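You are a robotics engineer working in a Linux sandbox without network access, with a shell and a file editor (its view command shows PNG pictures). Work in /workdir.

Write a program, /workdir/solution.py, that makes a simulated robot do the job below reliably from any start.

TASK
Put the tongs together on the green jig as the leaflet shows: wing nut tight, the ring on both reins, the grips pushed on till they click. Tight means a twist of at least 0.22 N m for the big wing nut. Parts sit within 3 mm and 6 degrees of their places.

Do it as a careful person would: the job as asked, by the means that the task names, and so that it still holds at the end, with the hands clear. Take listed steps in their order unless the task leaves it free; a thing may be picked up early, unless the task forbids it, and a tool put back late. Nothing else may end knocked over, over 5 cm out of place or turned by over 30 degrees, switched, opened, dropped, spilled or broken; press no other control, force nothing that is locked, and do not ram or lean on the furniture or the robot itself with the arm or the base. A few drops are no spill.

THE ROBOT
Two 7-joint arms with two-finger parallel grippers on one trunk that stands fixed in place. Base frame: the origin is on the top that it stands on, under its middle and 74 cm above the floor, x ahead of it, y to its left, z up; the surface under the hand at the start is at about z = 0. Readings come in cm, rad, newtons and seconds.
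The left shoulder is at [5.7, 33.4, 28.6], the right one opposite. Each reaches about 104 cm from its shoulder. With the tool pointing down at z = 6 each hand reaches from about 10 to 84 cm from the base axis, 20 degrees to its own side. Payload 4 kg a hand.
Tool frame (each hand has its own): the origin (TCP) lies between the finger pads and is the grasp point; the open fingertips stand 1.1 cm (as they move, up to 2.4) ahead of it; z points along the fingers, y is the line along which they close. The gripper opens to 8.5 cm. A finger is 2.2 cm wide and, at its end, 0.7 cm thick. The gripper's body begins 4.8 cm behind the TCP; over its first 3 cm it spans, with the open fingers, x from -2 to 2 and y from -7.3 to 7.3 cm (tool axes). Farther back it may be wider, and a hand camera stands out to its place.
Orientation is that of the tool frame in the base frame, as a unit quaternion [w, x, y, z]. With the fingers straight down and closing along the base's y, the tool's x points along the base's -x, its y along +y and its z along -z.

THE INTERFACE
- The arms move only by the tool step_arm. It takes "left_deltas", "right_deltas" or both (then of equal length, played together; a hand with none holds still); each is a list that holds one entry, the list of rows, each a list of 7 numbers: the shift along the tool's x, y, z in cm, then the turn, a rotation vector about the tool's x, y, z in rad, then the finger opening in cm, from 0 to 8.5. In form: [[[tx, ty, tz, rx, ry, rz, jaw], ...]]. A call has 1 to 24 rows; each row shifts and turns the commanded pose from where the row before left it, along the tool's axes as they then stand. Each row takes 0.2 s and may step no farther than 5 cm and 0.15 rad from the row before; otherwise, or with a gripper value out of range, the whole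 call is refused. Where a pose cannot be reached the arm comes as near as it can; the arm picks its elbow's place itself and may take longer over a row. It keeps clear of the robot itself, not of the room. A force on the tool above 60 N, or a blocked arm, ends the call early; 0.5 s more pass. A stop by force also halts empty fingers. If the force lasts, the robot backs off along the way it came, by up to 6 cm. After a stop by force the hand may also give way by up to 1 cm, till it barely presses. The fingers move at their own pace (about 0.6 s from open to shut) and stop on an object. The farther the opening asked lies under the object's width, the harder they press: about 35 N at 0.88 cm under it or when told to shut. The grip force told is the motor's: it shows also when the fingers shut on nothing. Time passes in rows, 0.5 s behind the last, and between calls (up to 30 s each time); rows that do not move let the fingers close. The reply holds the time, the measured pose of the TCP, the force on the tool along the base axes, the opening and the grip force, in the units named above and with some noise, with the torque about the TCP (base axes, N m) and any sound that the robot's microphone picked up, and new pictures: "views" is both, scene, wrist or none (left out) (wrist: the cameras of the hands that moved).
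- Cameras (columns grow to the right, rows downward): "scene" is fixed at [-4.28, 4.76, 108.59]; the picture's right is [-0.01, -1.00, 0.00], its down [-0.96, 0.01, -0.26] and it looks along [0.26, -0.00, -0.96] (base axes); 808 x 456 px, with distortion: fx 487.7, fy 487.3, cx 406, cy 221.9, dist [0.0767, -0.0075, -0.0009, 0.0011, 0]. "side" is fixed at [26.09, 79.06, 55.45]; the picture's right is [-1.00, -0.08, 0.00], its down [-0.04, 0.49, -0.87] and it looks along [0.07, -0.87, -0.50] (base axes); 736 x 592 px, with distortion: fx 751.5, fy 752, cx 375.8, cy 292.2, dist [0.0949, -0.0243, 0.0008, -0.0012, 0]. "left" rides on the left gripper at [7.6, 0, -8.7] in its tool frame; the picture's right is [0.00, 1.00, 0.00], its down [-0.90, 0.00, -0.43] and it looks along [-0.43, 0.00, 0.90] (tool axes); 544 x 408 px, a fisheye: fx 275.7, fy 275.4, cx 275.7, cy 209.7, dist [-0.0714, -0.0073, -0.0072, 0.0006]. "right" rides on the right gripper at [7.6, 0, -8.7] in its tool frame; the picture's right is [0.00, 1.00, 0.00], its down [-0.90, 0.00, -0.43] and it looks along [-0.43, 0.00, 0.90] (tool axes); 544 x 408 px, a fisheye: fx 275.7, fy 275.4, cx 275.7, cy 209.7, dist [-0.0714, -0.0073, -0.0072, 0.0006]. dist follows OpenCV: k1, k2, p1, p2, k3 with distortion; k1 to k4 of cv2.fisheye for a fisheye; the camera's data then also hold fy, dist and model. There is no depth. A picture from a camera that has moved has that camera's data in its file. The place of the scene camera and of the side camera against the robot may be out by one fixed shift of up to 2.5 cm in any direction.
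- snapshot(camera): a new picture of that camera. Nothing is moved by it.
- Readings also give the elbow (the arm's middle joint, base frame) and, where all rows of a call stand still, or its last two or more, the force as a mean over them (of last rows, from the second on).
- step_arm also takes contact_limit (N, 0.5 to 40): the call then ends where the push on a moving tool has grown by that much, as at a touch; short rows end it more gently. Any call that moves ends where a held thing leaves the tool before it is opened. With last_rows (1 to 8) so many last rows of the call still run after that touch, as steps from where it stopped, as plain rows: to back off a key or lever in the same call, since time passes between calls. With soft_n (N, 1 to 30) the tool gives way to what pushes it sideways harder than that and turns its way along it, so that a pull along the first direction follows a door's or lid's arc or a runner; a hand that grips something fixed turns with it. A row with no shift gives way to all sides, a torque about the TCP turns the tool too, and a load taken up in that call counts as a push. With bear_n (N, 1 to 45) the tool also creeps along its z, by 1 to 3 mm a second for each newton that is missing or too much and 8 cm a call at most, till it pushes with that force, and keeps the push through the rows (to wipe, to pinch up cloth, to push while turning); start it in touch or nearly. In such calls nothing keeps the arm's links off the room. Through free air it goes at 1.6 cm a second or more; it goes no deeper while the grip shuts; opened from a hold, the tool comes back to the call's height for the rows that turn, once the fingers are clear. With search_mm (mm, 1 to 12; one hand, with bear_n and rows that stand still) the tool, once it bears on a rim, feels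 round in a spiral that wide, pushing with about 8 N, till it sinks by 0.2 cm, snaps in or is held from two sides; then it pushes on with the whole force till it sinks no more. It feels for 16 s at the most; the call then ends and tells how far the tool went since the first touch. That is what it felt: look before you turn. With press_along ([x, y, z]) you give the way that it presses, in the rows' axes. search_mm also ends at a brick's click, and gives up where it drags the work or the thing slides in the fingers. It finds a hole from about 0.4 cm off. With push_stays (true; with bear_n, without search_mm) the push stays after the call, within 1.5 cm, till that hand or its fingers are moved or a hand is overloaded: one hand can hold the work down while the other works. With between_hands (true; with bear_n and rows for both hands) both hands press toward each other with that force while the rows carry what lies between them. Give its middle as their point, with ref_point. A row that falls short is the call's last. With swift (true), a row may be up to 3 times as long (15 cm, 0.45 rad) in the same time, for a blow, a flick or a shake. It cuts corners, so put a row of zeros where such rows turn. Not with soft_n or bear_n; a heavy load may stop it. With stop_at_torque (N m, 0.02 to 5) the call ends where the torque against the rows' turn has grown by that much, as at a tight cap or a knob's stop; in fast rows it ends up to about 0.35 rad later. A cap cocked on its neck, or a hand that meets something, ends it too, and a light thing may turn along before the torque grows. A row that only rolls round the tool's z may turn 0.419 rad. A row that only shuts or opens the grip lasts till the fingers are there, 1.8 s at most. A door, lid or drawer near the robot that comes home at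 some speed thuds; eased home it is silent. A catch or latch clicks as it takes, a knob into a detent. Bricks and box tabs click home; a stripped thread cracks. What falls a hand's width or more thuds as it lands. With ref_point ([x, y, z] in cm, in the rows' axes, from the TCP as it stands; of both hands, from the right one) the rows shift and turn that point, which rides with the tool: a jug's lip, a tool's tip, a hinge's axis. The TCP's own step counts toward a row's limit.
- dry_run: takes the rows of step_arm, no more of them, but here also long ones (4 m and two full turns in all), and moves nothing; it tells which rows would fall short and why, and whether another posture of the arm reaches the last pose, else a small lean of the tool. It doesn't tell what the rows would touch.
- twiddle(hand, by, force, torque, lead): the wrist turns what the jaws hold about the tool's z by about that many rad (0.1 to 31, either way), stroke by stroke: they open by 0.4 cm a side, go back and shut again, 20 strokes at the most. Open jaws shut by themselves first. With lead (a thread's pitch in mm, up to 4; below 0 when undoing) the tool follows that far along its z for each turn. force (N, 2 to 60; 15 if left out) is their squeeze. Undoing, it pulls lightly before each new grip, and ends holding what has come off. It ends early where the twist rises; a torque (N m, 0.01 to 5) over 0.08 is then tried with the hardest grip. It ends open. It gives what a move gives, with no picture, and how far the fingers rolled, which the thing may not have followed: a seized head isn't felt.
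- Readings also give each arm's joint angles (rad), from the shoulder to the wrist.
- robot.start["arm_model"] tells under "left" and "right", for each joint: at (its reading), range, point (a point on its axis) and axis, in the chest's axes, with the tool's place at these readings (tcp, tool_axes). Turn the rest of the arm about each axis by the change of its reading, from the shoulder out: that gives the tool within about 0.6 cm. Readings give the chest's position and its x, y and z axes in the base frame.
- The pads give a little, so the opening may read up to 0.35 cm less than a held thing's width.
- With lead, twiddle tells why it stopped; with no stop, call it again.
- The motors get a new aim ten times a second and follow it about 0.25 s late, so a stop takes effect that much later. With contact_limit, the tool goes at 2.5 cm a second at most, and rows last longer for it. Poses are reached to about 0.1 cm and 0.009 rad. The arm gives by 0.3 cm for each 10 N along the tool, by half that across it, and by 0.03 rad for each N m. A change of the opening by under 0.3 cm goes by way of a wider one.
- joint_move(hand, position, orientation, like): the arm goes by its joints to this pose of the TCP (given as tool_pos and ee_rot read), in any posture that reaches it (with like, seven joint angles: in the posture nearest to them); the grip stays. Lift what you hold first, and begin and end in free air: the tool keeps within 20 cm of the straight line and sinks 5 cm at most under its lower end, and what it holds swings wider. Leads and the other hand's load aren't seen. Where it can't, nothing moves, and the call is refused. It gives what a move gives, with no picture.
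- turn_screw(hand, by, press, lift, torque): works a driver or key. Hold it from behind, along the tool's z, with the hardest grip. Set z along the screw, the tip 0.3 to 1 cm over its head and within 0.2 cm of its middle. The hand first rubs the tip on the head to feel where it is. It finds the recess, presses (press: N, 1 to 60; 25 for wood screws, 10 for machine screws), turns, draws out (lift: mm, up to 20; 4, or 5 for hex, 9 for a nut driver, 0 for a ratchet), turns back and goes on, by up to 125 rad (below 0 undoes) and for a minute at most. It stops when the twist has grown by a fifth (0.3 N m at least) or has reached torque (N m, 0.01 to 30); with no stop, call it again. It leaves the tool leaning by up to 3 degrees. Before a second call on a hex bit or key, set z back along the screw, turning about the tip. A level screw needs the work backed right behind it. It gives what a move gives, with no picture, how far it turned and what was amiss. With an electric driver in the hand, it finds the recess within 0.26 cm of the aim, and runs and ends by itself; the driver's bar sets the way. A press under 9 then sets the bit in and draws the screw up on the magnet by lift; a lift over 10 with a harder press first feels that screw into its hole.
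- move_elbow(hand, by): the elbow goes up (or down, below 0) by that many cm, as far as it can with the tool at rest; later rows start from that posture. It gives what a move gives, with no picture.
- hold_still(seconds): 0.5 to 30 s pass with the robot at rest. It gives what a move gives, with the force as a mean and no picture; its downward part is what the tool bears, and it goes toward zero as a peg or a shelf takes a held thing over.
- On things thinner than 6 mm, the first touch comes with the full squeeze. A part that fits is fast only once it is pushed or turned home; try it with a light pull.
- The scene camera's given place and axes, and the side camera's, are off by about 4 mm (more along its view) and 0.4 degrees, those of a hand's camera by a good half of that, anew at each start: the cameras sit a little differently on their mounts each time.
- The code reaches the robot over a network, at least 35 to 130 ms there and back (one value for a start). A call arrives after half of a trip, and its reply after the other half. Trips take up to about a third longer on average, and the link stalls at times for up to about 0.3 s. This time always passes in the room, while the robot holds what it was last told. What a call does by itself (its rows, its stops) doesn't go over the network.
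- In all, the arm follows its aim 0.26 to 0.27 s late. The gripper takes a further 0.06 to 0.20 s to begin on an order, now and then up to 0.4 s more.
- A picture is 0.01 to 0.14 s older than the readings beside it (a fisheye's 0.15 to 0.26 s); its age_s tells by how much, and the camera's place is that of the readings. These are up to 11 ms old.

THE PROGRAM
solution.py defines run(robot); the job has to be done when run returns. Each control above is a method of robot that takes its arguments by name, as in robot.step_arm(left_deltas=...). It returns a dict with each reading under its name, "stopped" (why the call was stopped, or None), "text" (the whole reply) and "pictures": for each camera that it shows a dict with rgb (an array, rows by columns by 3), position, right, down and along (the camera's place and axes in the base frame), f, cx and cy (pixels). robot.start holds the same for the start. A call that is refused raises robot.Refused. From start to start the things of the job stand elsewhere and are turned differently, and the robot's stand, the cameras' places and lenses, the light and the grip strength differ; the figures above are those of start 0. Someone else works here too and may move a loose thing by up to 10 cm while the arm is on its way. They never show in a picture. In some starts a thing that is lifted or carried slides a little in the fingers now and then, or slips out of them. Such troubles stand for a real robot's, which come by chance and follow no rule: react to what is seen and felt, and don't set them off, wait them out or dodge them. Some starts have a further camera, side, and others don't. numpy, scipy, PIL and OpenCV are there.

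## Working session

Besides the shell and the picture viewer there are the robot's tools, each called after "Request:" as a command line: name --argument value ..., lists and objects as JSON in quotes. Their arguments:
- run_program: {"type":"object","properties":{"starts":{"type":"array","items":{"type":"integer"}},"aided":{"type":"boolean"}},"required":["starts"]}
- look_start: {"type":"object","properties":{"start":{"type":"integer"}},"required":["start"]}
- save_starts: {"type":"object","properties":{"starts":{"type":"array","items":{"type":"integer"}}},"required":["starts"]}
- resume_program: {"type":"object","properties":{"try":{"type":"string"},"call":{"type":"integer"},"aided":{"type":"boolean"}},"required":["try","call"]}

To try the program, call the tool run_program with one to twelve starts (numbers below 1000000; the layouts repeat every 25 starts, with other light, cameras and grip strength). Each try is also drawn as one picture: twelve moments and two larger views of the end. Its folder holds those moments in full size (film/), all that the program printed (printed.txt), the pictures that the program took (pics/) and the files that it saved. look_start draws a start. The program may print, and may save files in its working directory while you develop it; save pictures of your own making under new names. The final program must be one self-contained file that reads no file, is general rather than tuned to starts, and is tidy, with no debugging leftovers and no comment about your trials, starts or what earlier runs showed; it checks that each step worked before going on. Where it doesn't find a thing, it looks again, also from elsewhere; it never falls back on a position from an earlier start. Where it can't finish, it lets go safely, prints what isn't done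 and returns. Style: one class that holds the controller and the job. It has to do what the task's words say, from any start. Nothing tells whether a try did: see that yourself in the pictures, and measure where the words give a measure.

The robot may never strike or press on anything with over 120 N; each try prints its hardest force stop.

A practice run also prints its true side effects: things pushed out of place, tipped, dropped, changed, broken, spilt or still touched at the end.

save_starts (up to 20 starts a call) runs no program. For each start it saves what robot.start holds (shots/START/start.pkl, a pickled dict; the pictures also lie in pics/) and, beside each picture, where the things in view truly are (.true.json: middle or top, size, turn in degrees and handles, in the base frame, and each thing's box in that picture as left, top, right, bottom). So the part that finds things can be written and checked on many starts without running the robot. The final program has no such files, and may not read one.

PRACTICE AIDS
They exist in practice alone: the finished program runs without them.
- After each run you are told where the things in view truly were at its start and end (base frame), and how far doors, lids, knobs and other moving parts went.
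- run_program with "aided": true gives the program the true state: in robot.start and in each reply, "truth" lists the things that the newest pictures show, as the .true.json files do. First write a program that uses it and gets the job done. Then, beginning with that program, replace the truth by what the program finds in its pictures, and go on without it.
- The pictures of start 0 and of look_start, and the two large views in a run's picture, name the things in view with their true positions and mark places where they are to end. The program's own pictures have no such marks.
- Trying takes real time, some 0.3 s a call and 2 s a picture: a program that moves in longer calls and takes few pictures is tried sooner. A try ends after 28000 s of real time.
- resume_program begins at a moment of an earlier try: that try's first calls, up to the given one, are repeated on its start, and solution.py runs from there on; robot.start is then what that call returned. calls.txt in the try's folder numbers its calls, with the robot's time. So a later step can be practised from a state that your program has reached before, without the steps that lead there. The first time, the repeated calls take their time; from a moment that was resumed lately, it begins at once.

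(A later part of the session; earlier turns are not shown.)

```bash
cd /workdir; cat src/b_arm.py
```

```text
class TongsJob:
    """The controller of both arms and the steps of the job. A setback is raised as a RuntimeError."""

    def __init__(self, robot):
        self.robot, self.reading = robot, robot.start
        self.arms = {side: self.read_arm(side) for side in ("right", "left")}
        self.places, self.mountings, self.table_colours = {}, {}, {}
        self.mounted, self.strayed, self.mirages, self.tried, self.strokes = set(), set(), [], [], 0

    # ------------------------------------------------------------------------------------------ the arms

    def read_arm(self, side):
        model, chest = self.reading["arm_model"][side], pose(self.reading["chest position"])
        chest[:3, :3] = np.transpose(self.reading["chest axes"])
        home = pose(model["tcp"])
        home[:3, :3] = Rotation.from_matrix(np.transpose(model["tool_axes"])).as_matrix()
        axes, points = np.array(model["axis"]) @ chest[:3, :3].T, moved(chest, np.array(model["point"]))
        shoulder, sign = np.array([*points[0, :2], points[1, 2]]), 1 if side == "left" else -1
        arm = Record(side=side, sign=sign, zero=np.array(model["at"]), home=chest @ home, points=points,
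                     axes=axes / norm(axes, axis=1)[:, None], limits=np.array(model["range"]), shoulder=shoulder,
                     base=shape([(lathe([(0, 5), (35, 6.5)], shoulder[:2], 8), None)], spacing=1.0),
                     wrist=np.array([0, 0, moved(inv(chest @ home), points[5])[2]]),
                     parking=level((35, 43 * sign, 30), PI) @ FLIP, postures={},
                     jaw=round(min(self.reading[side + "_gripper_width"], 8.5), 1), load=None, way_out=None)
        arm.aim = self.tool(arm)
        return arm

    def sense(self, arm, name):
        return np.array(self.reading[f"{arm.side}_{name}"], float)

    def tool(self, arm):
        """The measured pose of the TCP."""
        frame = pose(self.sense(arm, "tool_pos"))
        frame[:3, :3] = Rotation.from_quat(np.roll(self.sense(arm, "ee_rot"), -1)).as_matrix()
        return frame

    def hand(self, arm):
        return hand_shape(round(float(np.clip(self.sense(arm, "gripper_width"), 0, 8.5)), 1))

    def held(self, arm):
        return self.tool(arm) @ inv(arm.load.grasp)

    @staticmethod
    def linkage(arm, joints):
        """The tool's pose and the points and axes of the joints at these joint angles."""
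        frame, points, axes = np.eye(4), [], []
        for point, axis, angle in zip(arm.points, arm.axes, joints - arm.zero):
            points.append(moved(frame, point))
            axes.append(frame[:3, :3] @ axis)
            step = pose(turn=axis * angle)
            step[:3, 3] = point - step[:3, :3] @ point
            frame = frame @ step
        return frame @ arm.home, np.array(points), np.array(axes)

    def solve(self, arm, frame, swing):
        """Joint angles for a tool pose, with the elbow swung outward by this angle; None if there are none."""
        way = moved(frame, arm.wrist) - arm.shoulder
        across = np.cross(UP, way)
        across = moved(pose(turn=-swing * arm.sign * way / norm(way)), across / norm(across))
        joints = np.array([-arm.sign * np.arctan2(way[1], way[0]), 0.7, 0, 1.7, 0, 0.8, 0])
        tool, _, axes = self.linkage(arm, joints)
        joints[6] = turn_of(inv(tool) @ frame)[2] * np.sign(axes[6] @ tool[:3, 2])
        for _ in range(30):
            tool, points, axes = self.linkage(arm, joints)
            error = np.r_[(frame - tool)[:3, 3] / 30, turn_of(frame @ inv(tool)), (arm.shoulder - points[3]) @ across / 30]
            if np.abs(error).max() < 1e-3:
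                return (joints + PI) % (2 * PI) - PI
            slopes = np.vstack([np.cross(axes, tool[:3, 3] - points).T / 30, axes.T,
                                np.cross(axes, points[3] - points) @ across / 30 * (np.arange(7) < 3)])
            change = slopes.T @ np.linalg.solve(slopes @ slopes.T + 1e-3 * np.eye(7), error)
            joints = joints + change * min(1, 0.5 / np.abs(change).max())
        return None

    def posture(self, arm, frame):
        """The handiest joint angles for a tool pose and their cost, which is infinite out of reach."""
        key = (frame.round(2) + 0.0).tobytes()
        if key not in arm.postures:
            best, reach = Record(joints=None, cost=np.inf), norm(moved(frame, arm.wrist) - arm.shoulder)
            for swing in (0.25, 0, 0.5, -0.25, 0.75) if 25 < reach < 71.5 else ():
                joints = self.solve(arm, frame, swing) if abs(swing - 0.25) < best.cost else None
                if joints is not None:
                    slack = np.minimum(joints - arm.limits[:, 0], arm.limits[:, 1] - joints)
                    cost = abs(swing - 0.25) + 6 * np.maximum((0.5, 0.2, 0.4, 0.2, 0.4, 0.3, 0.5) - slack, 0).sum()
                    if (slack > (0.1, 0.1, 0.1, 0.04, 0.1, 0.1, 0.2)).all() and cost < best.cost:
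                        best = Record(joints=joints, cost=cost)
            arm.postures[key] = Record(joints=best.joints, cost=best.cost + max(reach - 62, 0) / 5)
        return arm.postures[key]

    # ------------------------------------------------------------------------------------------ moving

    def order(self, arm, control, yielding=False, **arguments):
        """Make a call that moves an arm. Only a `yielding` one may be stopped or end off its aim."""
        self.reading = getattr(self.robot, control)(**arguments)
        stopped, astray = self.reading["stopped"], apart(self.tool(arm), arm.aim)[0] > 0.7
        if stopped or astray or "bear_n" in arguments:
            arm.aim = self.tool(arm)
        if arm.load and ("left the tool" in (stopped or "") or self.sense(arm, "grip_force") < 5
                         or self.sense(arm, "gripper_width") < max(arm.load.width - 0.6, arm.load.width / 2)):
            name = arm.load.name
            self.let_go(arm)
            self.places[name] = raised(self.places[name], min(4.5 - lowest(SHAPES[name], self.places[name]), 0))
            raise RuntimeError(f"the {name} has left the fingers")
        if (stopped or astray) and not yielding:
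            raise RuntimeError(f"the {arm.side} hand did not get where it was sent ({stopped})")
        return bool(stopped)

    def step(self, arm, shifts, **options):
        """Play rows of shifts and turns; they are rounded as the robot rounds them, without adding up errors."""
        grain = np.repeat((0.01, 0.0001), 3)
        shifts = np.diff(np.round(np.cumsum(shifts, axis=0) / grain), axis=0, prepend=0) * grain
        rows = [[*shift, float(arm.jaw)] for shift in shifts.tolist()]
        return self.order(arm, "step_arm", bool(set(options) - {"views"}), **{arm.side + "_deltas": [rows]}, **options)

    def move(self, arm, frame, pace=2.0, **options):
        """Take the tool straight to a pose, `pace` cm a row; tells whether a touch ended the way early."""
        shift, turn = (inv(arm.aim) @ frame)[:3, 3], turn_of(inv(arm.aim) @ frame)
        count = int(max(norm(shift) / pace, norm(turn) / 0.12)) + 1
        if count > 24:
            halfway = arm.aim @ pose(shift / 2, turn / 2)
            return self.move(arm, halfway, pace, **options) or self.move(arm, frame, pace, **options)
        arm.aim = frame
        return self.step(arm, [np.r_[moved(pose(turn=-turn * row / count), shift), turn] / count
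                               for row in range(count)], **options)

    def roll(self, arm, angle, **options):
        """Turn the tool about its own axis; tells whether it was stopped."""
        count = int(abs(angle) / 0.33) + 1
        arm.aim = arm.aim @ pose(turn=angle * UP)
        return self.step(arm, [(0, 0, 0, 0, 0, angle / count)] * count, **options)

    def set_jaw(self, arm, opening):
        arm.jaw = opening
        self.step(arm, np.zeros((2, 6)))

    def overhead(self, frame, load=None):
        """A tool pose raised till the hand and its load are above the work."""
        bottom = lowest(hand_shape(0.0), frame)
        if load:
            bottom = min(bottom, lowest(SHAPES[load.name], frame @ inv(load.grasp)))
        return raised(frame, max(SAFE_HEIGHT - bottom, 0))

    def rise(self, arm):
        """Go up into free air, first backing out if the hand has slid in under something."""
        if arm.way_out is not None:
            way_out, arm.way_out = arm.way_out, None
            self.move(arm, raised(arm.aim, 0.2), contact_limit=10)
            self.move(arm, raised(way_out, 0.2), pace=0.4, contact_limit=10)
        top = self.overhead(arm.aim, arm.load)
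        if apart(top, arm.aim)[0] > 0.6:
            self.move(arm, top, pace=1.5)

    def obstacles(self, places, but=(), arm=None):
        """What a hand has to keep away from, as (shape, pose, margin)."""
        things = [(SHAPES[name], frame, 0.4 * (name == "leaflet")) for name, frame in places.items() if name not in but]
        things += [(TRUNK, np.eye(4), 0.7)] + [(other.base, np.eye(4), 1.5) for other in self.arms.values()]
        return things + [(hand_shape(8.5), other.parking, 4.0) for other in self.arms.values() if arm and other is not arm]

    def way_is_free(self, arm, stations):
        """Whether the hand and its load stay clear while the joints go through these angles."""
        things = self.obstacles(self.places, arm=arm)

        def room(joints):
            tool = self.linkage(arm, joints)[0]
            movers = [(self.hand(arm), tool)]
            movers += [(SHAPES[arm.load.name], tool @ inv(arm.load.grasp))] if arm.load else []
            return min(min(lowest(*mover) - SAFE_HEIGHT + 3.4, clearance(*mover, things)) for mover in movers)

        needed = min(1.0, room(stations[0]) - 0.1, room(stations[-1]) - 0.1)
        return all(room(joints) > needed for start, end in zip(stations, stations[1:])
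                   for joints in np.linspace(start, end, int(np.abs(end - start).max() / 0.1) + 3)[1:-1])

    def travel(self, arm, frame):
        """Go up, and by the joints to a pose in free air. The other arm makes room first."""
        for other in self.arms.values():
            if other is not arm and frame is not arm.parking:
                self.park(other)
        self.rise(arm)
        if arm.aim is frame:
            return
        start, hub = arm.aim, level((36, 20 * arm.sign, 30), PI) @ FLIP
        for route in ([], [raised(frame, 6)], [raised(start, 6), raised(frame, 6)], [hub], [raised(start, 12), hub],
                      [raised(start, 12), hub, raised(frame, 12)]):
            stations = [self.posture(arm, station).joints for station in [*route, frame]]
            if all(joints is not None for joints in stations) and self.way_is_free(
                    arm, [self.sense(arm, "joint angles"), *stations]):
                for arm.aim, joints in zip([*route, frame], stations):
                    self.order(arm, "joint_move", hand=arm.side, position=arm.aim[:3, 3].tolist(),
                               orientation=np.roll(Rotation.from_matrix(arm.aim[:3, :3]).as_quat(), 1).tolist(),
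                               like=joints.tolist())
                return
        raise RuntimeError(f"the {arm.side} hand has no free way")

    def park(self, arm):
        if apart(arm.aim, arm.parking)[0] > 1:
            self.travel(arm, arm.parking)
```

```bash
cd /workdir; cat src/c_see.py
```

```text
    # ------------------------------------------------------------------------------------------ seeing

    def robot_bodies(self, camera):
        """The parts of the robot, as things that hide the table from a camera."""
        margin = 0.5 if camera in (*self.arms, *self.mountings) else 2.0
        bodies = [(TRUNK, np.eye(4), margin)]
        for arm in self.arms.values():
            bodies += [(arm.base, np.eye(4), margin),
                       (self.hand(arm), self.tool(arm), 0.1 if camera == arm.side else margin)]
            if camera != arm.side:
                points = self.linkage(arm, self.sense(arm, "joint angles"))[1]
                ball = lathe([(-5, 2.5), (-2.5, 5), (2.5, 5), (5, 2.5)], sides=6)
                limbs = [(np.vstack([ball + a, ball + b]), None)
                         for a, b in ((arm.shoulder, points[3]), (points[3], points[5]))]
                bodies.append((shape(limbs, spacing=50), np.eye(4), margin))
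        return bodies

    def bodies(self, but=(), margin=0.0):
        return [(SHAPES[name], frame, margin) for name, frame in self.places.items() if name not in but]

    def look(self, arm):
        """The view of a hand's camera, placed by the readings of that hand."""
        self.step(arm, np.zeros((2, 6)), views="wrist")
        picture = self.reading["pictures"][arm.side]
        view = self.develop(arm.side, {**picture, "position": moved(self.tool(arm), CAMERA_PLACE)})
        view.tool = self.tool(arm)
        return view

    def overview(self):
        """The view of the scene camera, with both arms out of the way."""
        for arm in self.arms.values():
            self.park(arm)
        return self.develop("scene", self.robot.snapshot(camera="scene")["pictures"]["scene"])

    def develop(self, camera, picture):
        """Turn a picture into a view: its geometry, what hides parts of it, and its colour classes."""
        given = pose(picture["position"])
        given[:3, :3] = Rotation.from_matrix(np.c_[picture["right"], picture["down"], picture["along"]]).as_matrix()
        rgb = picture["rgb"].astype(np.float32)
        view = Record(name=camera, rgb=rgb, given=given, camera=given @ self.mountings.get(camera, np.eye(4)),
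                      focal=np.array([picture["f"], picture["fy"]]), centre=np.array([picture["cx"], picture["cy"]]),
                      lens=np.array(picture["dist"]), fisheye=picture["model"] == "fisheye",
                      robot=self.robot_bodies(camera),
                      tones=np.dstack([rgb.mean(2), 2.5 * (rgb[..., 0] - rgb[..., 1]), 2 * (rgb[..., 0] - rgb[..., 2])]))
        spots = np.mgrid[4:62:1.5, -55:55:1.5, 0:1].reshape(3, -1).T
        pixels = project(view, spots)
        spots, pixels = spots[in_picture(view, pixels)], pixels[in_picture(view, pixels)]
        bare = ~hidden(spots, view.camera[:3, 3], view.robot + self.bodies(margin=0.5))
        if bare.sum() > 40:
            nearness = norm(spots[bare] - view.camera[:3, 3], axis=1) ** -2.0
            chosen = np.random.default_rng(0).choice(pixels[bare], 600, p=nearness / nearness.sum())
            self.table_colours[camera] = np.median(lookup(rgb, chosen[None])[0], axis=0)
        view.shares = colour_shares(rgb, self.table_colours.get(camera, np.median(rgb, axis=(0, 1))))
        return view

    def proposals(self, view, name, lying, centre, reach, count=3):
        """Likely poses of a thing that lies as in the pose `lying`, by its colours, within reach of a centre."""
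        thing = SHAPES[name]
        cell, eye = thing.cell, view.camera[:3, 3]
        low = np.maximum(np.subtract(centre[:2], reach), WORKTOP[0])
        size = np.ceil((np.minimum(np.add(centre[:2], reach), WORKTOP[1]) - low) / cell).astype(int)
        if size.min() < 1:
            return []
        border = int(thing.radius / cell) + 8
        grid = np.moveaxis(np.indices(size + 2 * border), 0, -1) * cell + low - border * cell
        samples, layers = plan_view(thing, lying), {}
        sparse = np.insert(grid[::3, ::3], 2, max(lying[2, 3], name in self.strayed) + 0.4, axis=2)
        cover = view.robot + self.bodies((name,), 0.15 if view.fisheye else 0.4)
        free = in_picture(view, project(view, sparse))
        free[free] = ~hidden(sparse[free], eye, cover)
        free = cv2.resize(free.astype(np.float32), None, fx=3, fy=3)[1:, 1:]
        free = cv2.copyMakeBorder(free, 0, 1, 0, 1, cv2.BORDER_REPLICATE)[:grid.shape[0], :grid.shape[1]]
        keys = [(round((spot[2] + lying[2, 3]) / cell / 2) * cell * 2, colour) for spot, colour, _ in samples]
        for height, colour in set(keys):
            pixels = project(view, np.insert(grid, 2, height, axis=2))
            known = in_picture(view, pixels) * free
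            layers[height, colour] = lookup(view.shares[colour], pixels) * known + np.float32(0.2) * (1 - known)
        extent = max(norm(spot[:2]) for spot, _, _ in samples)
        first, last = thing.yaws if lying[2, 2] > 0.99 else (0, 2 * PI)
        yaws = np.linspace(first, last, int((last - first) * extent / cell / 3) + 1, endpoint=False)
        best, best_yaw = np.full(size, -1, np.float32), np.zeros(size)
        for yaw in yaws:
            score = np.zeros(size, np.float32)
            steps = np.round(moved(level((0, 0, 0), yaw), np.array([s[0] for s in samples])) / cell).astype(int) + border
            for (i, j, _), key, (_, _, weight) in zip(steps, keys, samples):
                score += np.float32(weight) * layers[key][i:i + size[0], j:j + size[1]]
            best_yaw[score > best] = yaw
            best = np.maximum(best, score)
        found, cells = [], grid[border:-border, border:-border]
        for frame in self.mirages:
            best[norm(cells - frame[:2, 3], axis=2) < 1.5] = -1
        for _ in range(count):
            top = np.unravel_index(best.argmax(), best.shape)
            found.append((float(best[top]), level([*cells[top], 0], best_yaw[top]) @ lying))
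            best[norm(cells - cells[top], axis=2) < 6.5 * cell] = -1
        return found

    def fit(self, views, name, frame, freedom=ON_TABLE, axes=None, mounting=None, slack=0.5):
        """Refine a thing's pose by its edges; `freedom` is the expected spread along and about `axes`.

        The edges may be `slack` cm off at first. With `mounting`, a spread of the same kind, the camera's
        seat on its mount is refined as well.
        """
        thing = SHAPES[name]
        axes = pose(frame[:3, 3]) if axes is None else axes
        spread = np.r_[freedom, np.zeros(6) if mounting is None else mounting]
        free, seat = spread > 0, inv(views[0].given) @ views[0].camera

        def unpack(values):
            change = np.zeros(12)
            change[free] = values * spread[free]
            return axes @ pose(change[:3], change[3:6]) @ inv(axes) @ frame, seat @ pose(change[6:9], change[9:])

        def misfit(values, traces):
            placed, seated = unpack(values)
            errors = np.concatenate([
                t.weight * ((project(view, moved(placed, t.points), view.camera if mounting is None
                                     else view.given @ seated) - t.pixels) * t.across).sum(1) for view, t in traces])
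            return np.r_[np.sign(errors) * scale * np.sqrt(np.log1p((errors / scale) ** 2)), 0.7 * values]

        values, others = np.zeros(free.sum()), self.bodies((name,), -0.05)
        widest = max(slack * view.focal[0] / apart(view.camera, frame)[0] for view in views)
        reaches = [reach for reach in (19, 13, 9) if reach < 1.2 * widest] + [6, 4, 2.5, 2]
        for step, reach in enumerate([*reaches, 2.5]):
            placed, seated = unpack(values)
            if mounting is not None:
                self.mountings[views[0].name] = seated
                for view in views:
                    view.camera = view.given @ seated
            traces = [(view, trace(view, thing, placed, view.robot + others, reach)) for view in views]
            traces, scale = [pair for pair in traces if pair[1]], reach / 4
            if not traces:
                return Record(pose=frame, quality=0.0, support=0.0, contrast=0.0, seen=0.0)
            if step < len(reaches) and free.any():
                values = least_squares(misfit, values, args=(traces,), max_nfev=8).x
        support, contrast, seen = np.mean([(t.support, t.contrast, t.seen) for _, t in traces], axis=0)
        return Record(pose=placed, quality=0.7 * support + 0.3 * contrast, support=support, contrast=contrast, seen=seen)

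    def sighting(self, view, name, frame, slack=0.5):
        """A fit whose quality is marked down where the thing would be mostly hidden, or inside another."""
        thing, strayed, way = SHAPES[name], name in self.strayed, (view.camera - frame)[:3, 3]
        others = self.bodies((name, "rest") if name in ON_REST and not strayed else (name,)) + [(TRUNK, np.eye(4), 0)]
        if strayed and not self.has_entered(name, frame):
            nearer = (pose(way * height / way[2]) @ frame for height in np.arange(0, 7, 0.2))
            frame = next((lifted for lifted in nearer if clearance(thing, lifted, others) > -0.15), frame)
        found = self.fit([view], name, frame, ANYHOW if strayed else ON_TABLE, slack=slack)
        found.quality *= np.sqrt(min(found.seen / 0.55, 1)) * (strayed or clearance(thing, found.pose, others) > -0.25)
        return found

    def spot(self, view, name, centre=(0, 0), reach=np.inf):
        """The best sighting of a thing in a view, within reach of a centre."""
        attitudes = [pose((0, 0, PARTS[name].rests if name in PARTS else 0))]
        if name in self.strayed:
            attitudes += [on_table(SHAPES[name], lying) for lying in PARTS[name].topples]
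        proposals = [proposal for lying in attitudes for proposal in self.proposals(view, name, lying, centre, reach)]
        sightings = [self.sighting(view, name, frame)
                     for score, frame in proposals if score > max(score for score, _ in proposals) - 0.2]
        return max(sightings, key=quality, default=UNSEEN)

    def note(self, name, frame):
        """Keep a thing's place; a tong half that lies on the rest also tells where the rest is."""
        self.places[name] = frame
        if name in ON_REST and name not in self.strayed:
            self.places["rest"] = frame @ inv(ON_REST[name])

    def lookouts(self):
        """Views of the table from the hands, at their parking places and then from elsewhere."""
        for x, y in ((35, 43), (38, 18), (22, 14)):
            for arm in self.arms.values():
                self.travel(arm, level((x, y * arm.sign, 30), PI) @ FLIP)
                yield self.look(arm)

    def find(self, name, views):
        """Look for a thing in these views, and from elsewhere if it is in none of them."""
        best, where = UNSEEN, ()
        if name in PARTS and PARTS[name].holder and name not in self.strayed:
            self.find(PARTS[name].holder, views)
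            where = self.places[PARTS[name].holder][:3, 3], SHAPES[PARTS[name].holder].radius
        for count, view in enumerate(chain(views, self.lookouts()), 1):
            best = max(best, self.spot(view, name, *where), key=quality)
            if best.quality > CERTAIN or (best.quality > LIKELY and count >= len(views)):
                break
        if best.quality < PLAUSIBLE:
            self.strayed |= {name} & set(PARTS)
            raise RuntimeError(f"the {name} is nowhere to be seen")
        self.note(name, best.pose)

    def track(self, view, name, needed, thorough=False):
        """Bring a thing's place up to date from a close view; gives the quality, or 0 short of what is `needed`."""
        best = self.sighting(view, name, self.places[name], slack=1.0)
        for reach, enough in ((2, 1.0 if thorough else LIKELY), (13, CERTAIN if thorough else PLAUSIBLE)):
            if best.quality < enough and (thorough or best.seen > 0.5):
                best = max(best, self.spot(view, name, self.places[name][:3, 3], reach), key=quality)
        if best.quality <= needed:
            return 0
        self.note(name, best.pose)
        return best.quality

    def look_at(self, name, views):
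        """Take a close view of a part, from another side than these views."""
        point = moved(self.places[name], PARTS[name].holds[0].point)
        things, options = self.obstacles(self.places), []
        for arm, yaw, tilt in product(self.arms.values(), np.arange(8) * PI / 4, TILTS[[0, 3, 4]]):
            tool = self.overhead(level(point, yaw) @ FLIP @ pose(turn=(0, tilt, 0)) @ pose((0, 0, -10)))
            cost = self.posture(arm, tool).cost + 3 * abs(tilt) + norm(point - arm.shoulder) / 15
            if cost < np.inf and clearance(hand_shape(8.5), tool, things) > 1.5:
                blind = hidden(point[None] + UP / 2, moved(tool, CAMERA_PLACE), self.bodies((name,)))[0]
                alike = sum(apart(view.tool, tool)[1] < 1.2 for view in views)
                options.append((cost + 5 * blind + 8 * alike + overhang(tool), arm, tool))
        if not options:
            raise RuntimeError(f"no hand gets near the {name}")
        _, arm, tool = min(options, key=lambda option: option[0])
        self.travel(arm, tool)
        arm.jaw = 8.5
        return self.look(arm)

    def triangulate(self, name, views):
        """Find from two views how a part lies, flat on the table or otherwise; tells whether they agree."""
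        thing, frame, topples = SHAPES[name], self.places[name], PARTS[name].topples
        middle, free = pose((thing.low + thing.high) / 2), self.fit(views, name, frame, ANYHOW, slack=0.8)
        for turn in Rotation.create_group("O").as_rotvec():
            if free.quality < CERTAIN - 0.04 and any(abs(lying[2, 2]) < 0.9 for lying in topples):
                start = frame @ middle @ pose(turn=turn) @ inv(middle)
                free = max(free, self.fit(views, name, start, TUMBLED, slack=0.8), key=quality)
        flat = self.fit(views, name, laid_down(thing, free.pose, topples), slack=0.4)
        leans = clearance(thing, free.pose, self.bodies((name,)) + [(TRUNK, np.eye(4), 0)]) < 0.3
        if max(flat.quality, free.quality) > LIKELY - 0.05:
            self.places[name] = flat.pose if flat.quality > free.quality - (0.04 if leans else 0.15) else free.pose
            return True
        return False

    def make_out(self, name):
        """A close view in which a part has been found near its last known place, or None."""
        views, best = [], PLAUSIBLE - 0.06
        for _ in range(3):
            before = self.places[name]
            views.append(self.look_at(name, views))
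            if name in self.strayed:
                best = max(best, self.track(views[-1], name, best, thorough=True))
                if len(views) > 1 and best > PLAUSIBLE - 0.06 and self.triangulate(name, views[-2:]):
                    return views[-1]
            elif self.track(views[-1], name, LIKELY - 0.06, thorough=True) and apart(before, self.places[name])[0] < 4:
                return views[-1]
        return None

    def inspect(self, name):
        """Take a close look at a part and at what is near it, wherever it may have got to."""
        self.mirages = []
        for _ in range(4):
            if view := self.make_out(name):
                self.mirages = []
                for other, frame in list(self.places.items()):
                    if other not in (name, "jig", "rest", *self.strayed) and gap_between(
                            SHAPES[name], self.places[name], SHAPES[other], frame, 9) < 9:
                        self.track(view, other, LIKELY)
                return
            self.mirages.append(self.places[name])
            self.find(name, [self.overview()])
        self.strayed.add(name)
        raise RuntimeError(f"the {name} cannot be made out")

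    def is_seated(self, name, views):
        """Whether a part is seen in its place, in these views or else from other sides."""
        before = self.places[name]
        seat = self.places[name] = min(self.seats(name), key=lambda seat: apart(seat, before)[1])
        for count in range(4):
            if count == len(views):
                views.append(self.look_at(name, views))
            found = self.fit([views[count]], "shank" if name == "bolt" else name, seat, IN_SEAT)
            distance, angle = apart(found.pose, seat)
            along = norm((found.pose - seat)[:2, 3]) if name == "ring" else 0
            if found.quality > PLAUSIBLE and distance < 0.45 and along < 0.15 and angle < 6 * DEGREE:
                return True
        self.places[name] = before
        return False

    def calibrate(self, arm):
        """Find how a hand's camera sits on its mount, and where exactly the jig is, from views all round it."""
        views = []
        for along, height, yaw in ((8, 20, -PI / 2), (-1, 12, -PI / 2), (-2, 12, 0), (12, 13, PI / 2), (13, 12, PI)):
            tool = self.places["jig"] @ level((along, 0, height), yaw) @ FLIP
            if self.posture(arm, tool).cost < np.inf:
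                self.travel(arm, tool)
                views.append(self.look(arm))
        rough = self.spot(views[0], "jig", self.places["jig"][:3, 3], 6).pose
        found = self.fit(views, "jig", rough, mounting=HAND_MOUNT, slack=1.0)
        if found.quality < LIKELY:
            raise RuntimeError(f"the {arm.side} camera does not show the jig")
        self.places["jig"] = found.pose
```

```bash
cd /workdir; cat src/d_plan.py src/e_job.py
```

```text
    # ------------------------------------------------------------------------------------------ planning

    def seats(self, name):
        """The poses in which a part may be put on the jig."""
        part = PARTS[name]
        rolls = [0, PI] if name == "ring" else [0]
        return [self.places["jig"] @ level(part.seat, 2 * PI * count / part.yaws) @ pose(turn=(roll, 0, 0))
                for count, roll in product(range(part.yaws), rolls)]

    def entry(self, name, seat):
        return pose(self.places["jig"][:3, :3] @ PARTS[name].entry) @ seat

    def has_entered(self, name, frame):
        """Whether a part at this pose is on the way between its entry and its seat."""
        offset, way = (inv(self.places["jig"]) @ frame)[:3, 3] - PARTS[name].seat, PARTS[name].entry
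        along = offset @ way / norm(way)
        return -2 < along < norm(way) - 1.2 and norm(offset - along * way / norm(way)) < 0.6

    @staticmethod
    def grasps(name, frame, ways, reaches):
        """Ways to take a part from where it lies, by these holds and sliding in sideways by these reaches.

        Each has the tool's pose in the part's frame and the shift from there to where the hand comes down.
        """
        floor = max(lowest(SHAPES[name], frame), 0) + 0.1
        for hold, side, tilt, reach in product(ways, (1, -1), TILTS, reaches):
            point, across = moved(frame, hold.point), side * frame[:3, :3] @ hold.across
            if abs(across[2]) < 0.25 and reach * tilt >= 0:
                down = (across[2] * across - UP) / np.sqrt(1 - across[2] ** 2)
                tool = pose(point)
                tool[:3, :3] = np.c_[np.cross(across, down), across, down]
                room = point[2] - floor - abs(across[2]) * (hold.width / 2 + 0.7)
                aside = 0 if room - 1.1 * abs(np.sin(tilt)) > hold.depth * np.cos(tilt) else np.clip(tilt, -0.6, 0.6)
                depth = min(hold.depth, (room - (1.1 - abs(aside)) * abs(np.sin(tilt))) / np.cos(tilt))
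                out = pose(-reach * tool[:3, 0])
                tool = tool @ pose(turn=(0, tilt, 0)) @ pose((aside, 0, depth - fingertip(hold.width)))
                unwatched = (inv(tool) @ frame)[0, 3] < -2.5
                if depth > -0.1:
                    yield Record(name=name, grasp=inv(frame) @ tool, out=out, width=hold.width, opening=hold.opening,
                                 sink=hold.sink, rough=hold.rough,
                                 cost=hold.cost + 3 * abs(tilt) + hold.depth - depth + unwatched + abs(reach) / 3)

    def effort(self, arm, tools, openings, things, out=np.eye(4)):
        """How awkward it is to come down to these tool poses, and then slide in from `out`; maybe infinite."""
        if tools[0][2, 2] > -0.45 or min(lowest(hand_shape(opening), tools[0]) for opening in openings) < 0:
            return np.inf
        top, cost = self.overhead(out @ tools[0]), 0
        stations = [(opening, tool) for opening, tool in product(openings, tools)]
        stations += [(openings[0], step @ tool) for step, tool in product(way_up(out, 5, 2.5), tools)]
        for opening, tool in stations:
            gap = clearance(hand_shape(opening), tool, things)
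            if gap < 0.08:
                return np.inf
            cost += 4 * max(0.4 - gap, 0)
        cost += overhang(top) + 0.2 * max(-arm.sign * top[1, 3] - 25, 0)
        for tool in (*tools, top):
            cost += self.posture(arm, tool).cost / (len(tools) + 1) if cost < np.inf else 0
        return cost

    def plan(self, name, places, goals=None, cramped=False, enough=0.3, is_useful=lambda index: True):
        """The easiest way to bring a part to its seat, or else to a useful one of these goals; None if there is none.

        From a `cramped` place the part may be gripped anyhow and drawn out sideways.
        """
        thing, part, frame, mounting = SHAPES[name], PARTS[name], places[name], goals is None
        goals = self.seats(name) if mounting else goals
        carries = sorted((np.dot(apart(goal, frame), (0.02, 0.1)), index) for index, goal in enumerate(goals))
        others = {side: self.obstacles(places, (name,), arm) for side, arm in self.arms.items()}
        ways = [hold for hold in part.holds if hold.mounts or not mounting] + rough_holds(thing, frame) * cramped
        loads = self.grasps(name, frame, ways, (0, 5, -5, 9, -9) if cramped else (0,))
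        near = [other for other in self.obstacles(places, (name,))
                if gap_between(thing, frame, *other[:2], 12) < 12 and not self.has_entered(name, frame)]
        best, efforts = Record(cost=np.inf), {}

        @lru_cache(None)
        def comes_free(shift):
            start = raised(frame, 0.25)
            return all(min(gap_between(thing, step @ start, other, place, 0) for step in way_up(pose(shift), 8, 0.5))
                       > gap_between(thing, start, other, place, 0) - 0.08 for other, place, _ in near)

        def delivery(arm, load, goal):
            stops = [raised(goal, part.drop), self.entry(name, goal)] if mounting else [goal]
            tools = [stop @ load.grasp for stop in stops]
            openings = (round(load.width + 0.7, 1) if mounting else load.opening, load.width)
            key = (arm.side, openings, (tools[0].round(2) + 0.0).tobytes())
            if key not in efforts:
                efforts[key] = self.effort(arm, tools, openings, others[arm.side])
                efforts[key] += 3 * np.arccos(min(-tools[0][2, 2], 1))
                if mounting and name == "wing nut" and efforts[key] < np.inf and not self.can_wind(arm, tools[0]):
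                    efforts[key] = np.inf
            return efforts[key]

        for load, arm in product(sorted(loads, key=lambda load: load.cost), self.arms.values()):
            tool = frame @ load.grasp
            cost = load.cost + 0.2 * apart(arm.aim, tool)[1] + 0.5 * (arm.aim is arm.parking)
            cost += 1.5 * sum(side == arm.side and norm(grasp - load.grasp) < 0.1 for side, grasp in self.tried)
            if (cost + enough < best.cost and comes_free(tuple(load.out[:3, 3].round(1)))
                    and gap_between(hand_shape(load.opening), tool, thing, frame, 1) > 0.15):
                cost += self.effort(arm, [tool], (load.opening, load.width), others[arm.side], load.out)
                for carry, index in carries:
                    if cost + carry + enough < best.cost:
                        total = cost + carry + delivery(arm, load, goals[index])
                        if total < best.cost and is_useful(index):
                            best = Record(cost=total, arm=arm, load=load, goal=goals[index])
        return best if best.cost < np.inf else None

    def can_wind(self, arm, tool):
        """Whether the hand stands upright and has half a turn to go from this pose."""
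        joints = self.posture(arm, tool).joints
        way = np.sign(self.linkage(arm, joints)[2][6] @ tool[:3, 2])
        return tool[2, 2] < -0.997 and arm.limits[6, 0] + 0.3 < joints[6] + way * PI < arm.limits[6, 1] - 0.3

    def foreseen(self, name):
        """The places of all things as they will be when it is this part's turn."""
        earlier = list(PARTS)[:list(PARTS).index(name)]
        return {**self.places, **{other: self.seats(other)[0] for other in earlier if other not in self.mounted}}

    def plan_detour(self, name, places, last=False):
        """A way to set a part down where it is easier to take: upright, leaning so as to tip upright, or as it lies."""
        thing, frame, future = SHAPES[name], places[name], self.foreseen(name)
        things = self.obstacles(places, (name,)) + [(SHAPES[other], self.seats(other)[0], 0) for other in PARTS]
        spots = [spot for spot in product(range(22, 55, 6), range(-45, 46, 6))
                 if all(norm(spot - arm.shoulder[:2]) > 28 for arm in self.arms.values())]
        spots.sort(key=lambda spot: norm(spot - frame[:2, 3]) + norm(spot - places["jig"][:2, 3]))
        leaning = [pose(turn=(lean, 0, 0)) for lean in (0.5, -0.5) if name == "wing nut"]
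        for attitudes, cramped in (([np.eye(4)], False), (leaning, False), ([pose(turn=turn_of(frame))] * (not last), True)):
            goals = (on_table(thing, level((*spot, 0), yaw) @ attitude)
                     for spot, yaw, attitude in product(spots, np.arange(8) * PI / 4, attitudes))
            goals = list(islice((goal for goal in goals if clearance(thing, goal, things) > 2.9), 160))

            @lru_cache(None)
            def is_useful(index):
                there = laid_down(thing, goals[index], PARTS[name].topples)
                return (self.plan(name, {**future, name: there}, enough=20)
                        or (cramped and there[2, 2] < 0.9 and self.plan_detour(name, {**places, name: there}, last=True)))

            if goals and (plan := self.plan(name, places, goals, cramped, 20 if last else 1.0, is_useful)):
                return plan
        return None
    # ------------------------------------------------------------------------------------------ handling

    def approach(self, arm, frame):
        if self.move(arm, frame, pace=0.5, contact_limit=6):
            raise RuntimeError(f"something is in the way of the {arm.side} hand")

    def reach_for(self, arm, load):
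        """Bring the open fingers round a part, after a last look at it."""
        name, tool = load.name, load.out @ self.places[load.name] @ load.grasp
        self.travel(arm, self.overhead(tool))
        arm.jaw = load.opening
        top = -lowest(SHAPES[name], FLIP @ self.places[name])
        hover = max(top + 1.2 - lowest(hand_shape(load.opening), tool), 2)
        self.approach(arm, raised(tool, hover))
        view, sight = self.look(arm), tool[:3, 0] * (1, 1, 0)
        found = max((self.fit([view], name, pose(shift * sight) @ self.places[name]) for shift in (0, -0.2, 0.2)),
                    key=quality)
        if found.seen > 0.25:
            if found.quality < PLAUSIBLE - 0.04 or apart(found.pose, self.places[name])[0] > 0.7:
                raise RuntimeError(f"the {name} is no longer where it was")
            self.places[name] = found.pose
        tool = self.places[name] @ load.grasp
        self.move(arm, raised(load.out @ tool, hover))
        if load.out[:3, 3].any():
            self.approach(arm, load.out @ tool)
            arm.way_out = arm.aim
        if self.move(arm, tool, pace=0.35, contact_limit=5):
            if apart(arm.aim, tool)[0] > 0.3:
                raise RuntimeError(f"the fingers meet something beside the {name}")
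        elif load.sink:
            self.move(arm, tool @ pose(load.sink * UP), pace=0.08, contact_limit=2.5)

    def pick(self, plan):
        """Grip a part as planned, and lift it unless it is already on the way into its seat."""
        arm, load, name = plan.arm, plan.load, plan.load.name
        self.tried.append((arm.side, load.grasp))
        self.reach_for(arm, load)
        self.set_jaw(arm, max(load.width - 1.2, 0))
        self.strayed.add(name)
        width = float(self.sense(arm, "gripper_width"))
        if width < 0.15 if load.rough else abs(width - load.width) > 0.3:
            self.set_jaw(arm, load.opening)
            raise RuntimeError(f"the fingers do not hold the {name} as planned")
        frame = self.places.pop(name)
        load.grasp = load.grasp @ pose((inv(frame @ load.grasp) @ self.tool(arm))[:3, 3] * (1, 0, 1))
        load.source, arm.load = load.out @ frame, load
        if not self.has_entered(name, frame):
            if arm.way_out is None:
                self.move(arm, raised(arm.aim, 1.5), pace=0.5)
            self.rise(arm)
            self.check_hold(arm)

    def check_hold(self, arm):
        """Look how the load sits between the fingers, where it may have slid down or, less likely, turned."""
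        view, name = self.look(arm), arm.load.name
        tool, frame = self.tool(arm), self.held(arm)
        pads = level(moved(tool, 1.7 * UP), np.arctan2(-tool[0, 1], tool[1, 1]))
        best = self.fit([view], name, frame, FIXED)
        for turn, slide in product((None, 0, -0.15, 0.15), (0, 0.4, 0.8, 1.2, 1.6)):
            start = pads @ pose(-slide * UP, (0, turn or 0, 0)) @ inv(pads) @ frame
            if (best.quality < CERTAIN and not arm.load.rough
                    and gap_between(self.hand(arm), tool, SHAPES[name], start, 1) < 0.12):
                found = self.fit([view], name, start, SLID if turn is None else SWUNG, pads, slack=0.3)
                distance, angle = apart(pads, found.pose @ inv(frame) @ pads)
                found.quality -= 0.05 + 0.06 * distance + 0.7 * angle
                best = max(best, found, key=quality)
        arm.load.grasp = inv(best.pose) @ tool

    def present(self, arm, frame):
        """Carry the load to a pose, and correct for how it sits in the hand by then."""
        if apart(self.held(arm), frame)[0] > 1.5:
            self.travel(arm, self.overhead(frame @ arm.load.grasp, arm.load))
            self.approach(arm, frame @ arm.load.grasp)
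        self.check_hold(arm)

    def let_go(self, arm, opening=None):
        load, self.places[arm.load.name], arm.load = arm.load, self.held(arm), None
        self.set_jaw(arm, opening or round(load.width + 0.7, 1))

    def set_down(self, arm, frame):
        self.present(arm, raised(frame, 1.5))
        self.move(arm, raised(frame, 1.5) @ arm.load.grasp)
        self.move(arm, raised(frame, -0.5) @ arm.load.grasp, pace=0.2, contact_limit=3)
        self.let_go(arm, arm.load.opening)
        self.rise(arm)

    def insert(self, arm, seat):
        """Bring the load from its entry into its seat, trying round about where it meets an edge."""
        name, part = arm.load.name, PARTS[arm.load.name]
        entry, sideways = self.entry(name, seat), self.places["jig"][:3, 1]
        back = (entry - seat)[:3, 3] / norm(part.entry)

        def is_in():
            fingers = lowest(SHAPES[name], self.held(arm)) - lowest(self.hand(arm), self.tool(arm))
            return (self.held(arm) - seat)[:3, 3] @ back - np.clip(fingers, 0, part.drop) < part.short

        for across, up in NUDGES:
            nudge = across * sideways + up * np.cross(back, sideways)
            if not self.has_entered(name, self.held(arm)):
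                self.present(arm, entry)
                if name == "wing nut" and (seat @ arm.load.grasp)[2, 2] > -np.cos(4 * DEGREE):
                    raise RuntimeError("the wing nut sits askew in the fingers")
                self.move(arm, pose(nudge) @ entry @ arm.load.grasp)
            goal = pose(nudge - (name != "ring") * part.short * back) @ seat @ arm.load.grasp
            self.move(arm, goal, pace=0.2, contact_limit=part.force)
            for _ in range(2):
                if part.feel and not is_in():
                    self.step(arm, np.zeros((2, 6)), bear_n=part.force + 1, search_mm=4,
                              press_along=(-back @ arm.aim[:3, :3]).tolist())
            if is_in() and ("grip" not in name or self.has_clicked(arm, back)):
                return
            if self.move(arm, pose(back * ((entry - self.held(arm))[:3, 3] @ back)) @ arm.aim, pace=0.3,
                         contact_limit=2 * part.force):
                break
        raise RuntimeError(f"the {name} does not go into its place")

    def has_clicked(self, arm, back):
        """Whether the held grip was heard to click, or else withstands a light pull."""
        if self.reading.get("heard"):
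            return True
        start, push = arm.aim, max(self.sense(arm, "force") @ back, 0)
        fast = self.move(arm, pose(0.8 * back) @ start, pace=0.1, contact_limit=push + 4)
        return fast and apart(arm.aim, start)[0] < 0.5

    def settle(self, arm, seat):
        """Bring the load exactly to its seat, where nothing stops it."""
        for _ in range(5):
            if norm((self.held(arm) - seat)[:2, 3]) > 0.07:
                self.move(arm, pose((seat - self.held(arm))[:3, 3] / 2) @ seat @ arm.load.grasp, contact_limit=8)

    def wind(self, arm):
        """Run the held nut down the bolt by half turns, till it takes the wanted torque."""
        load = arm.load
        start = level(moved(self.places["jig"], (NUT_DOWN + 0.4 + fingertip(load.width)) * UP),
                      np.arctan2(-arm.aim[0, 1], arm.aim[1, 1])) @ FLIP
        self.roll(arm, PI, bear_n=3, stop_at_torque=0.3)
        for _ in range(2 * NUT_STROKES):
            self.let_go(arm, 6.0)
            self.roll(arm, -self.turned(arm, start))
            self.move(arm, start)
            arm.load = load
            self.set_jaw(arm, 0.0)
            self.strokes += 1
            if self.roll(arm, PI, stop_at_torque=0.2):
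                for angle in [*np.arange(self.turned(arm, start) + 0.1, PI, 0.1), PI]:
                    self.move(arm, start @ pose(turn=angle * UP))
                    if self.sense(arm, "ft_torque")[2] > NUT_TORQUE:
                        if self.strokes < NUT_STROKES:
                            raise RuntimeError("the wing nut jams before it is down")
                        return
        raise RuntimeError("the wing nut does not get tight")

    @staticmethod
    def turned(arm, start):
        return (turn_of(inv(start) @ arm.aim)[2] + 1) % (2 * PI) - 1

    # ------------------------------------------------------------------------------------------ the steps

    def survey(self):
        """Find the jig, set all cameras true on it, and find everything else."""
        scene = self.overview()
        for name in ("leaflet", "jig"):
            self.find(name, [scene])
        rough = self.places["jig"]
        for arm in self.arms.values():
            self.calibrate(arm)
        self.mountings["scene"] = inv(scene.given) @ pose((self.places["jig"] - rough)[:3, 3]) @ scene.given
        views = [self.overview(), *map(self.look, self.arms.values())]
        self.fit(views[:1], "jig", self.places["jig"], FIXED, mounting=SCENE_MOUNT)
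        for name in ("leaflet", "lower half", "upper half", "first grip", "second grip", "brass washer",
                     "steel washer", "ring", "bolt", "wing nut"):
            self.find(name, views)

    def set_aside(self, name):
        plan = self.plan_detour(name, self.places)
        if plan is None:
            raise RuntimeError(f"there is no way to take the {name}")
        self.pick(plan)
        self.set_down(plan.arm, plan.goal)

    def keep_at_hand(self, name):
        """Move a part away early if the tongs are going to cover it."""
        if name in self.strayed or self.plan(name, self.foreseen(name), enough=20) is None:
            self.inspect(name)
            if self.plan(name, self.foreseen(name), enough=20) is None:
                self.set_aside(name)

    def mount(self, name):
        """Put a part in its place on the jig and see that it sits there."""
        needs_force = name == "wing nut" or "grip" in name
        near = apart(self.places[name], self.seats(name)[0])[0] < 7
        if not (name in self.strayed and near and not needs_force and self.is_seated(name, [])):
            for _ in range(3):
                self.inspect(name)
                if plan := self.plan(name, self.places):
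                    break
                self.set_aside(name)
            else:
                raise RuntimeError(f"there is no way to bring the {name} to its place")
            self.pick(plan)
            self.insert(plan.arm, plan.goal)
            if name == "wing nut":
                self.wind(plan.arm)
            elif name == "ring":
                self.settle(plan.arm, plan.goal)
            self.let_go(plan.arm, 3.0 if name == "wing nut" else None)
            self.rise(plan.arm)
            plan.arm.jaw = 8.5
            if name != "wing nut" and not self.is_seated(name, [self.look(plan.arm)]):
                raise RuntimeError(f"the {name} does not sit in its place")
        self.mounted.add(name)
        self.tried = []

    def recover(self):
        """Put back what a hand still holds, and get both hands clear of the work."""
        for arm in self.arms.values():
            if arm.load and self.has_entered(arm.load.name, self.held(arm)):
                self.let_go(arm)
            elif arm.load:
                self.set_down(arm, arm.load.source)
            self.rise(arm)

    def attempt(self, step, *arguments, tries=10):
        for remaining in reversed(range(tries)):
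            try:
                self.recover()
                return step(*arguments)
            except (RuntimeError, self.robot.Refused) as setback:
                if not remaining:
                    raise
                print(f"Trying again: {setback}.")

    def withdraw(self, arm):
        """Put down whatever the hand may still hold, right where it is, and take the hand away."""
        try:
            if arm.load:
                drop = lowest(SHAPES[arm.load.name], self.held(arm))
                self.move(arm, raised(arm.aim, -drop), pace=0.3, contact_limit=3)
                self.let_go(arm)
            self.park(arm)
        except (RuntimeError, self.robot.Refused) as setback:
            print(f"The {arm.side} hand stays where it is: {setback}.")

    def run(self):
        try:
            self.attempt(self.survey, tries=3)
            for name in ("wing nut", "ring", "first grip", "second grip"):
                self.attempt(self.keep_at_hand, name)
            for name in (*PARTS, "ring"):
                self.mounted.discard(name)
                self.attempt(self.mount, name)
            print("The tongs are put together.")
        except (RuntimeError, self.robot.Refused) as setback:
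            missing = ", ".join(name for name in PARTS if name not in self.mounted)
            print(f"Giving up: {setback}. Not in place: {missing}.")
        for arm in sorted(self.arms.values(), key=lambda arm: arm.load is None):
            self.withdraw(arm)


def run(robot):
    TongsJob(robot).run()
```

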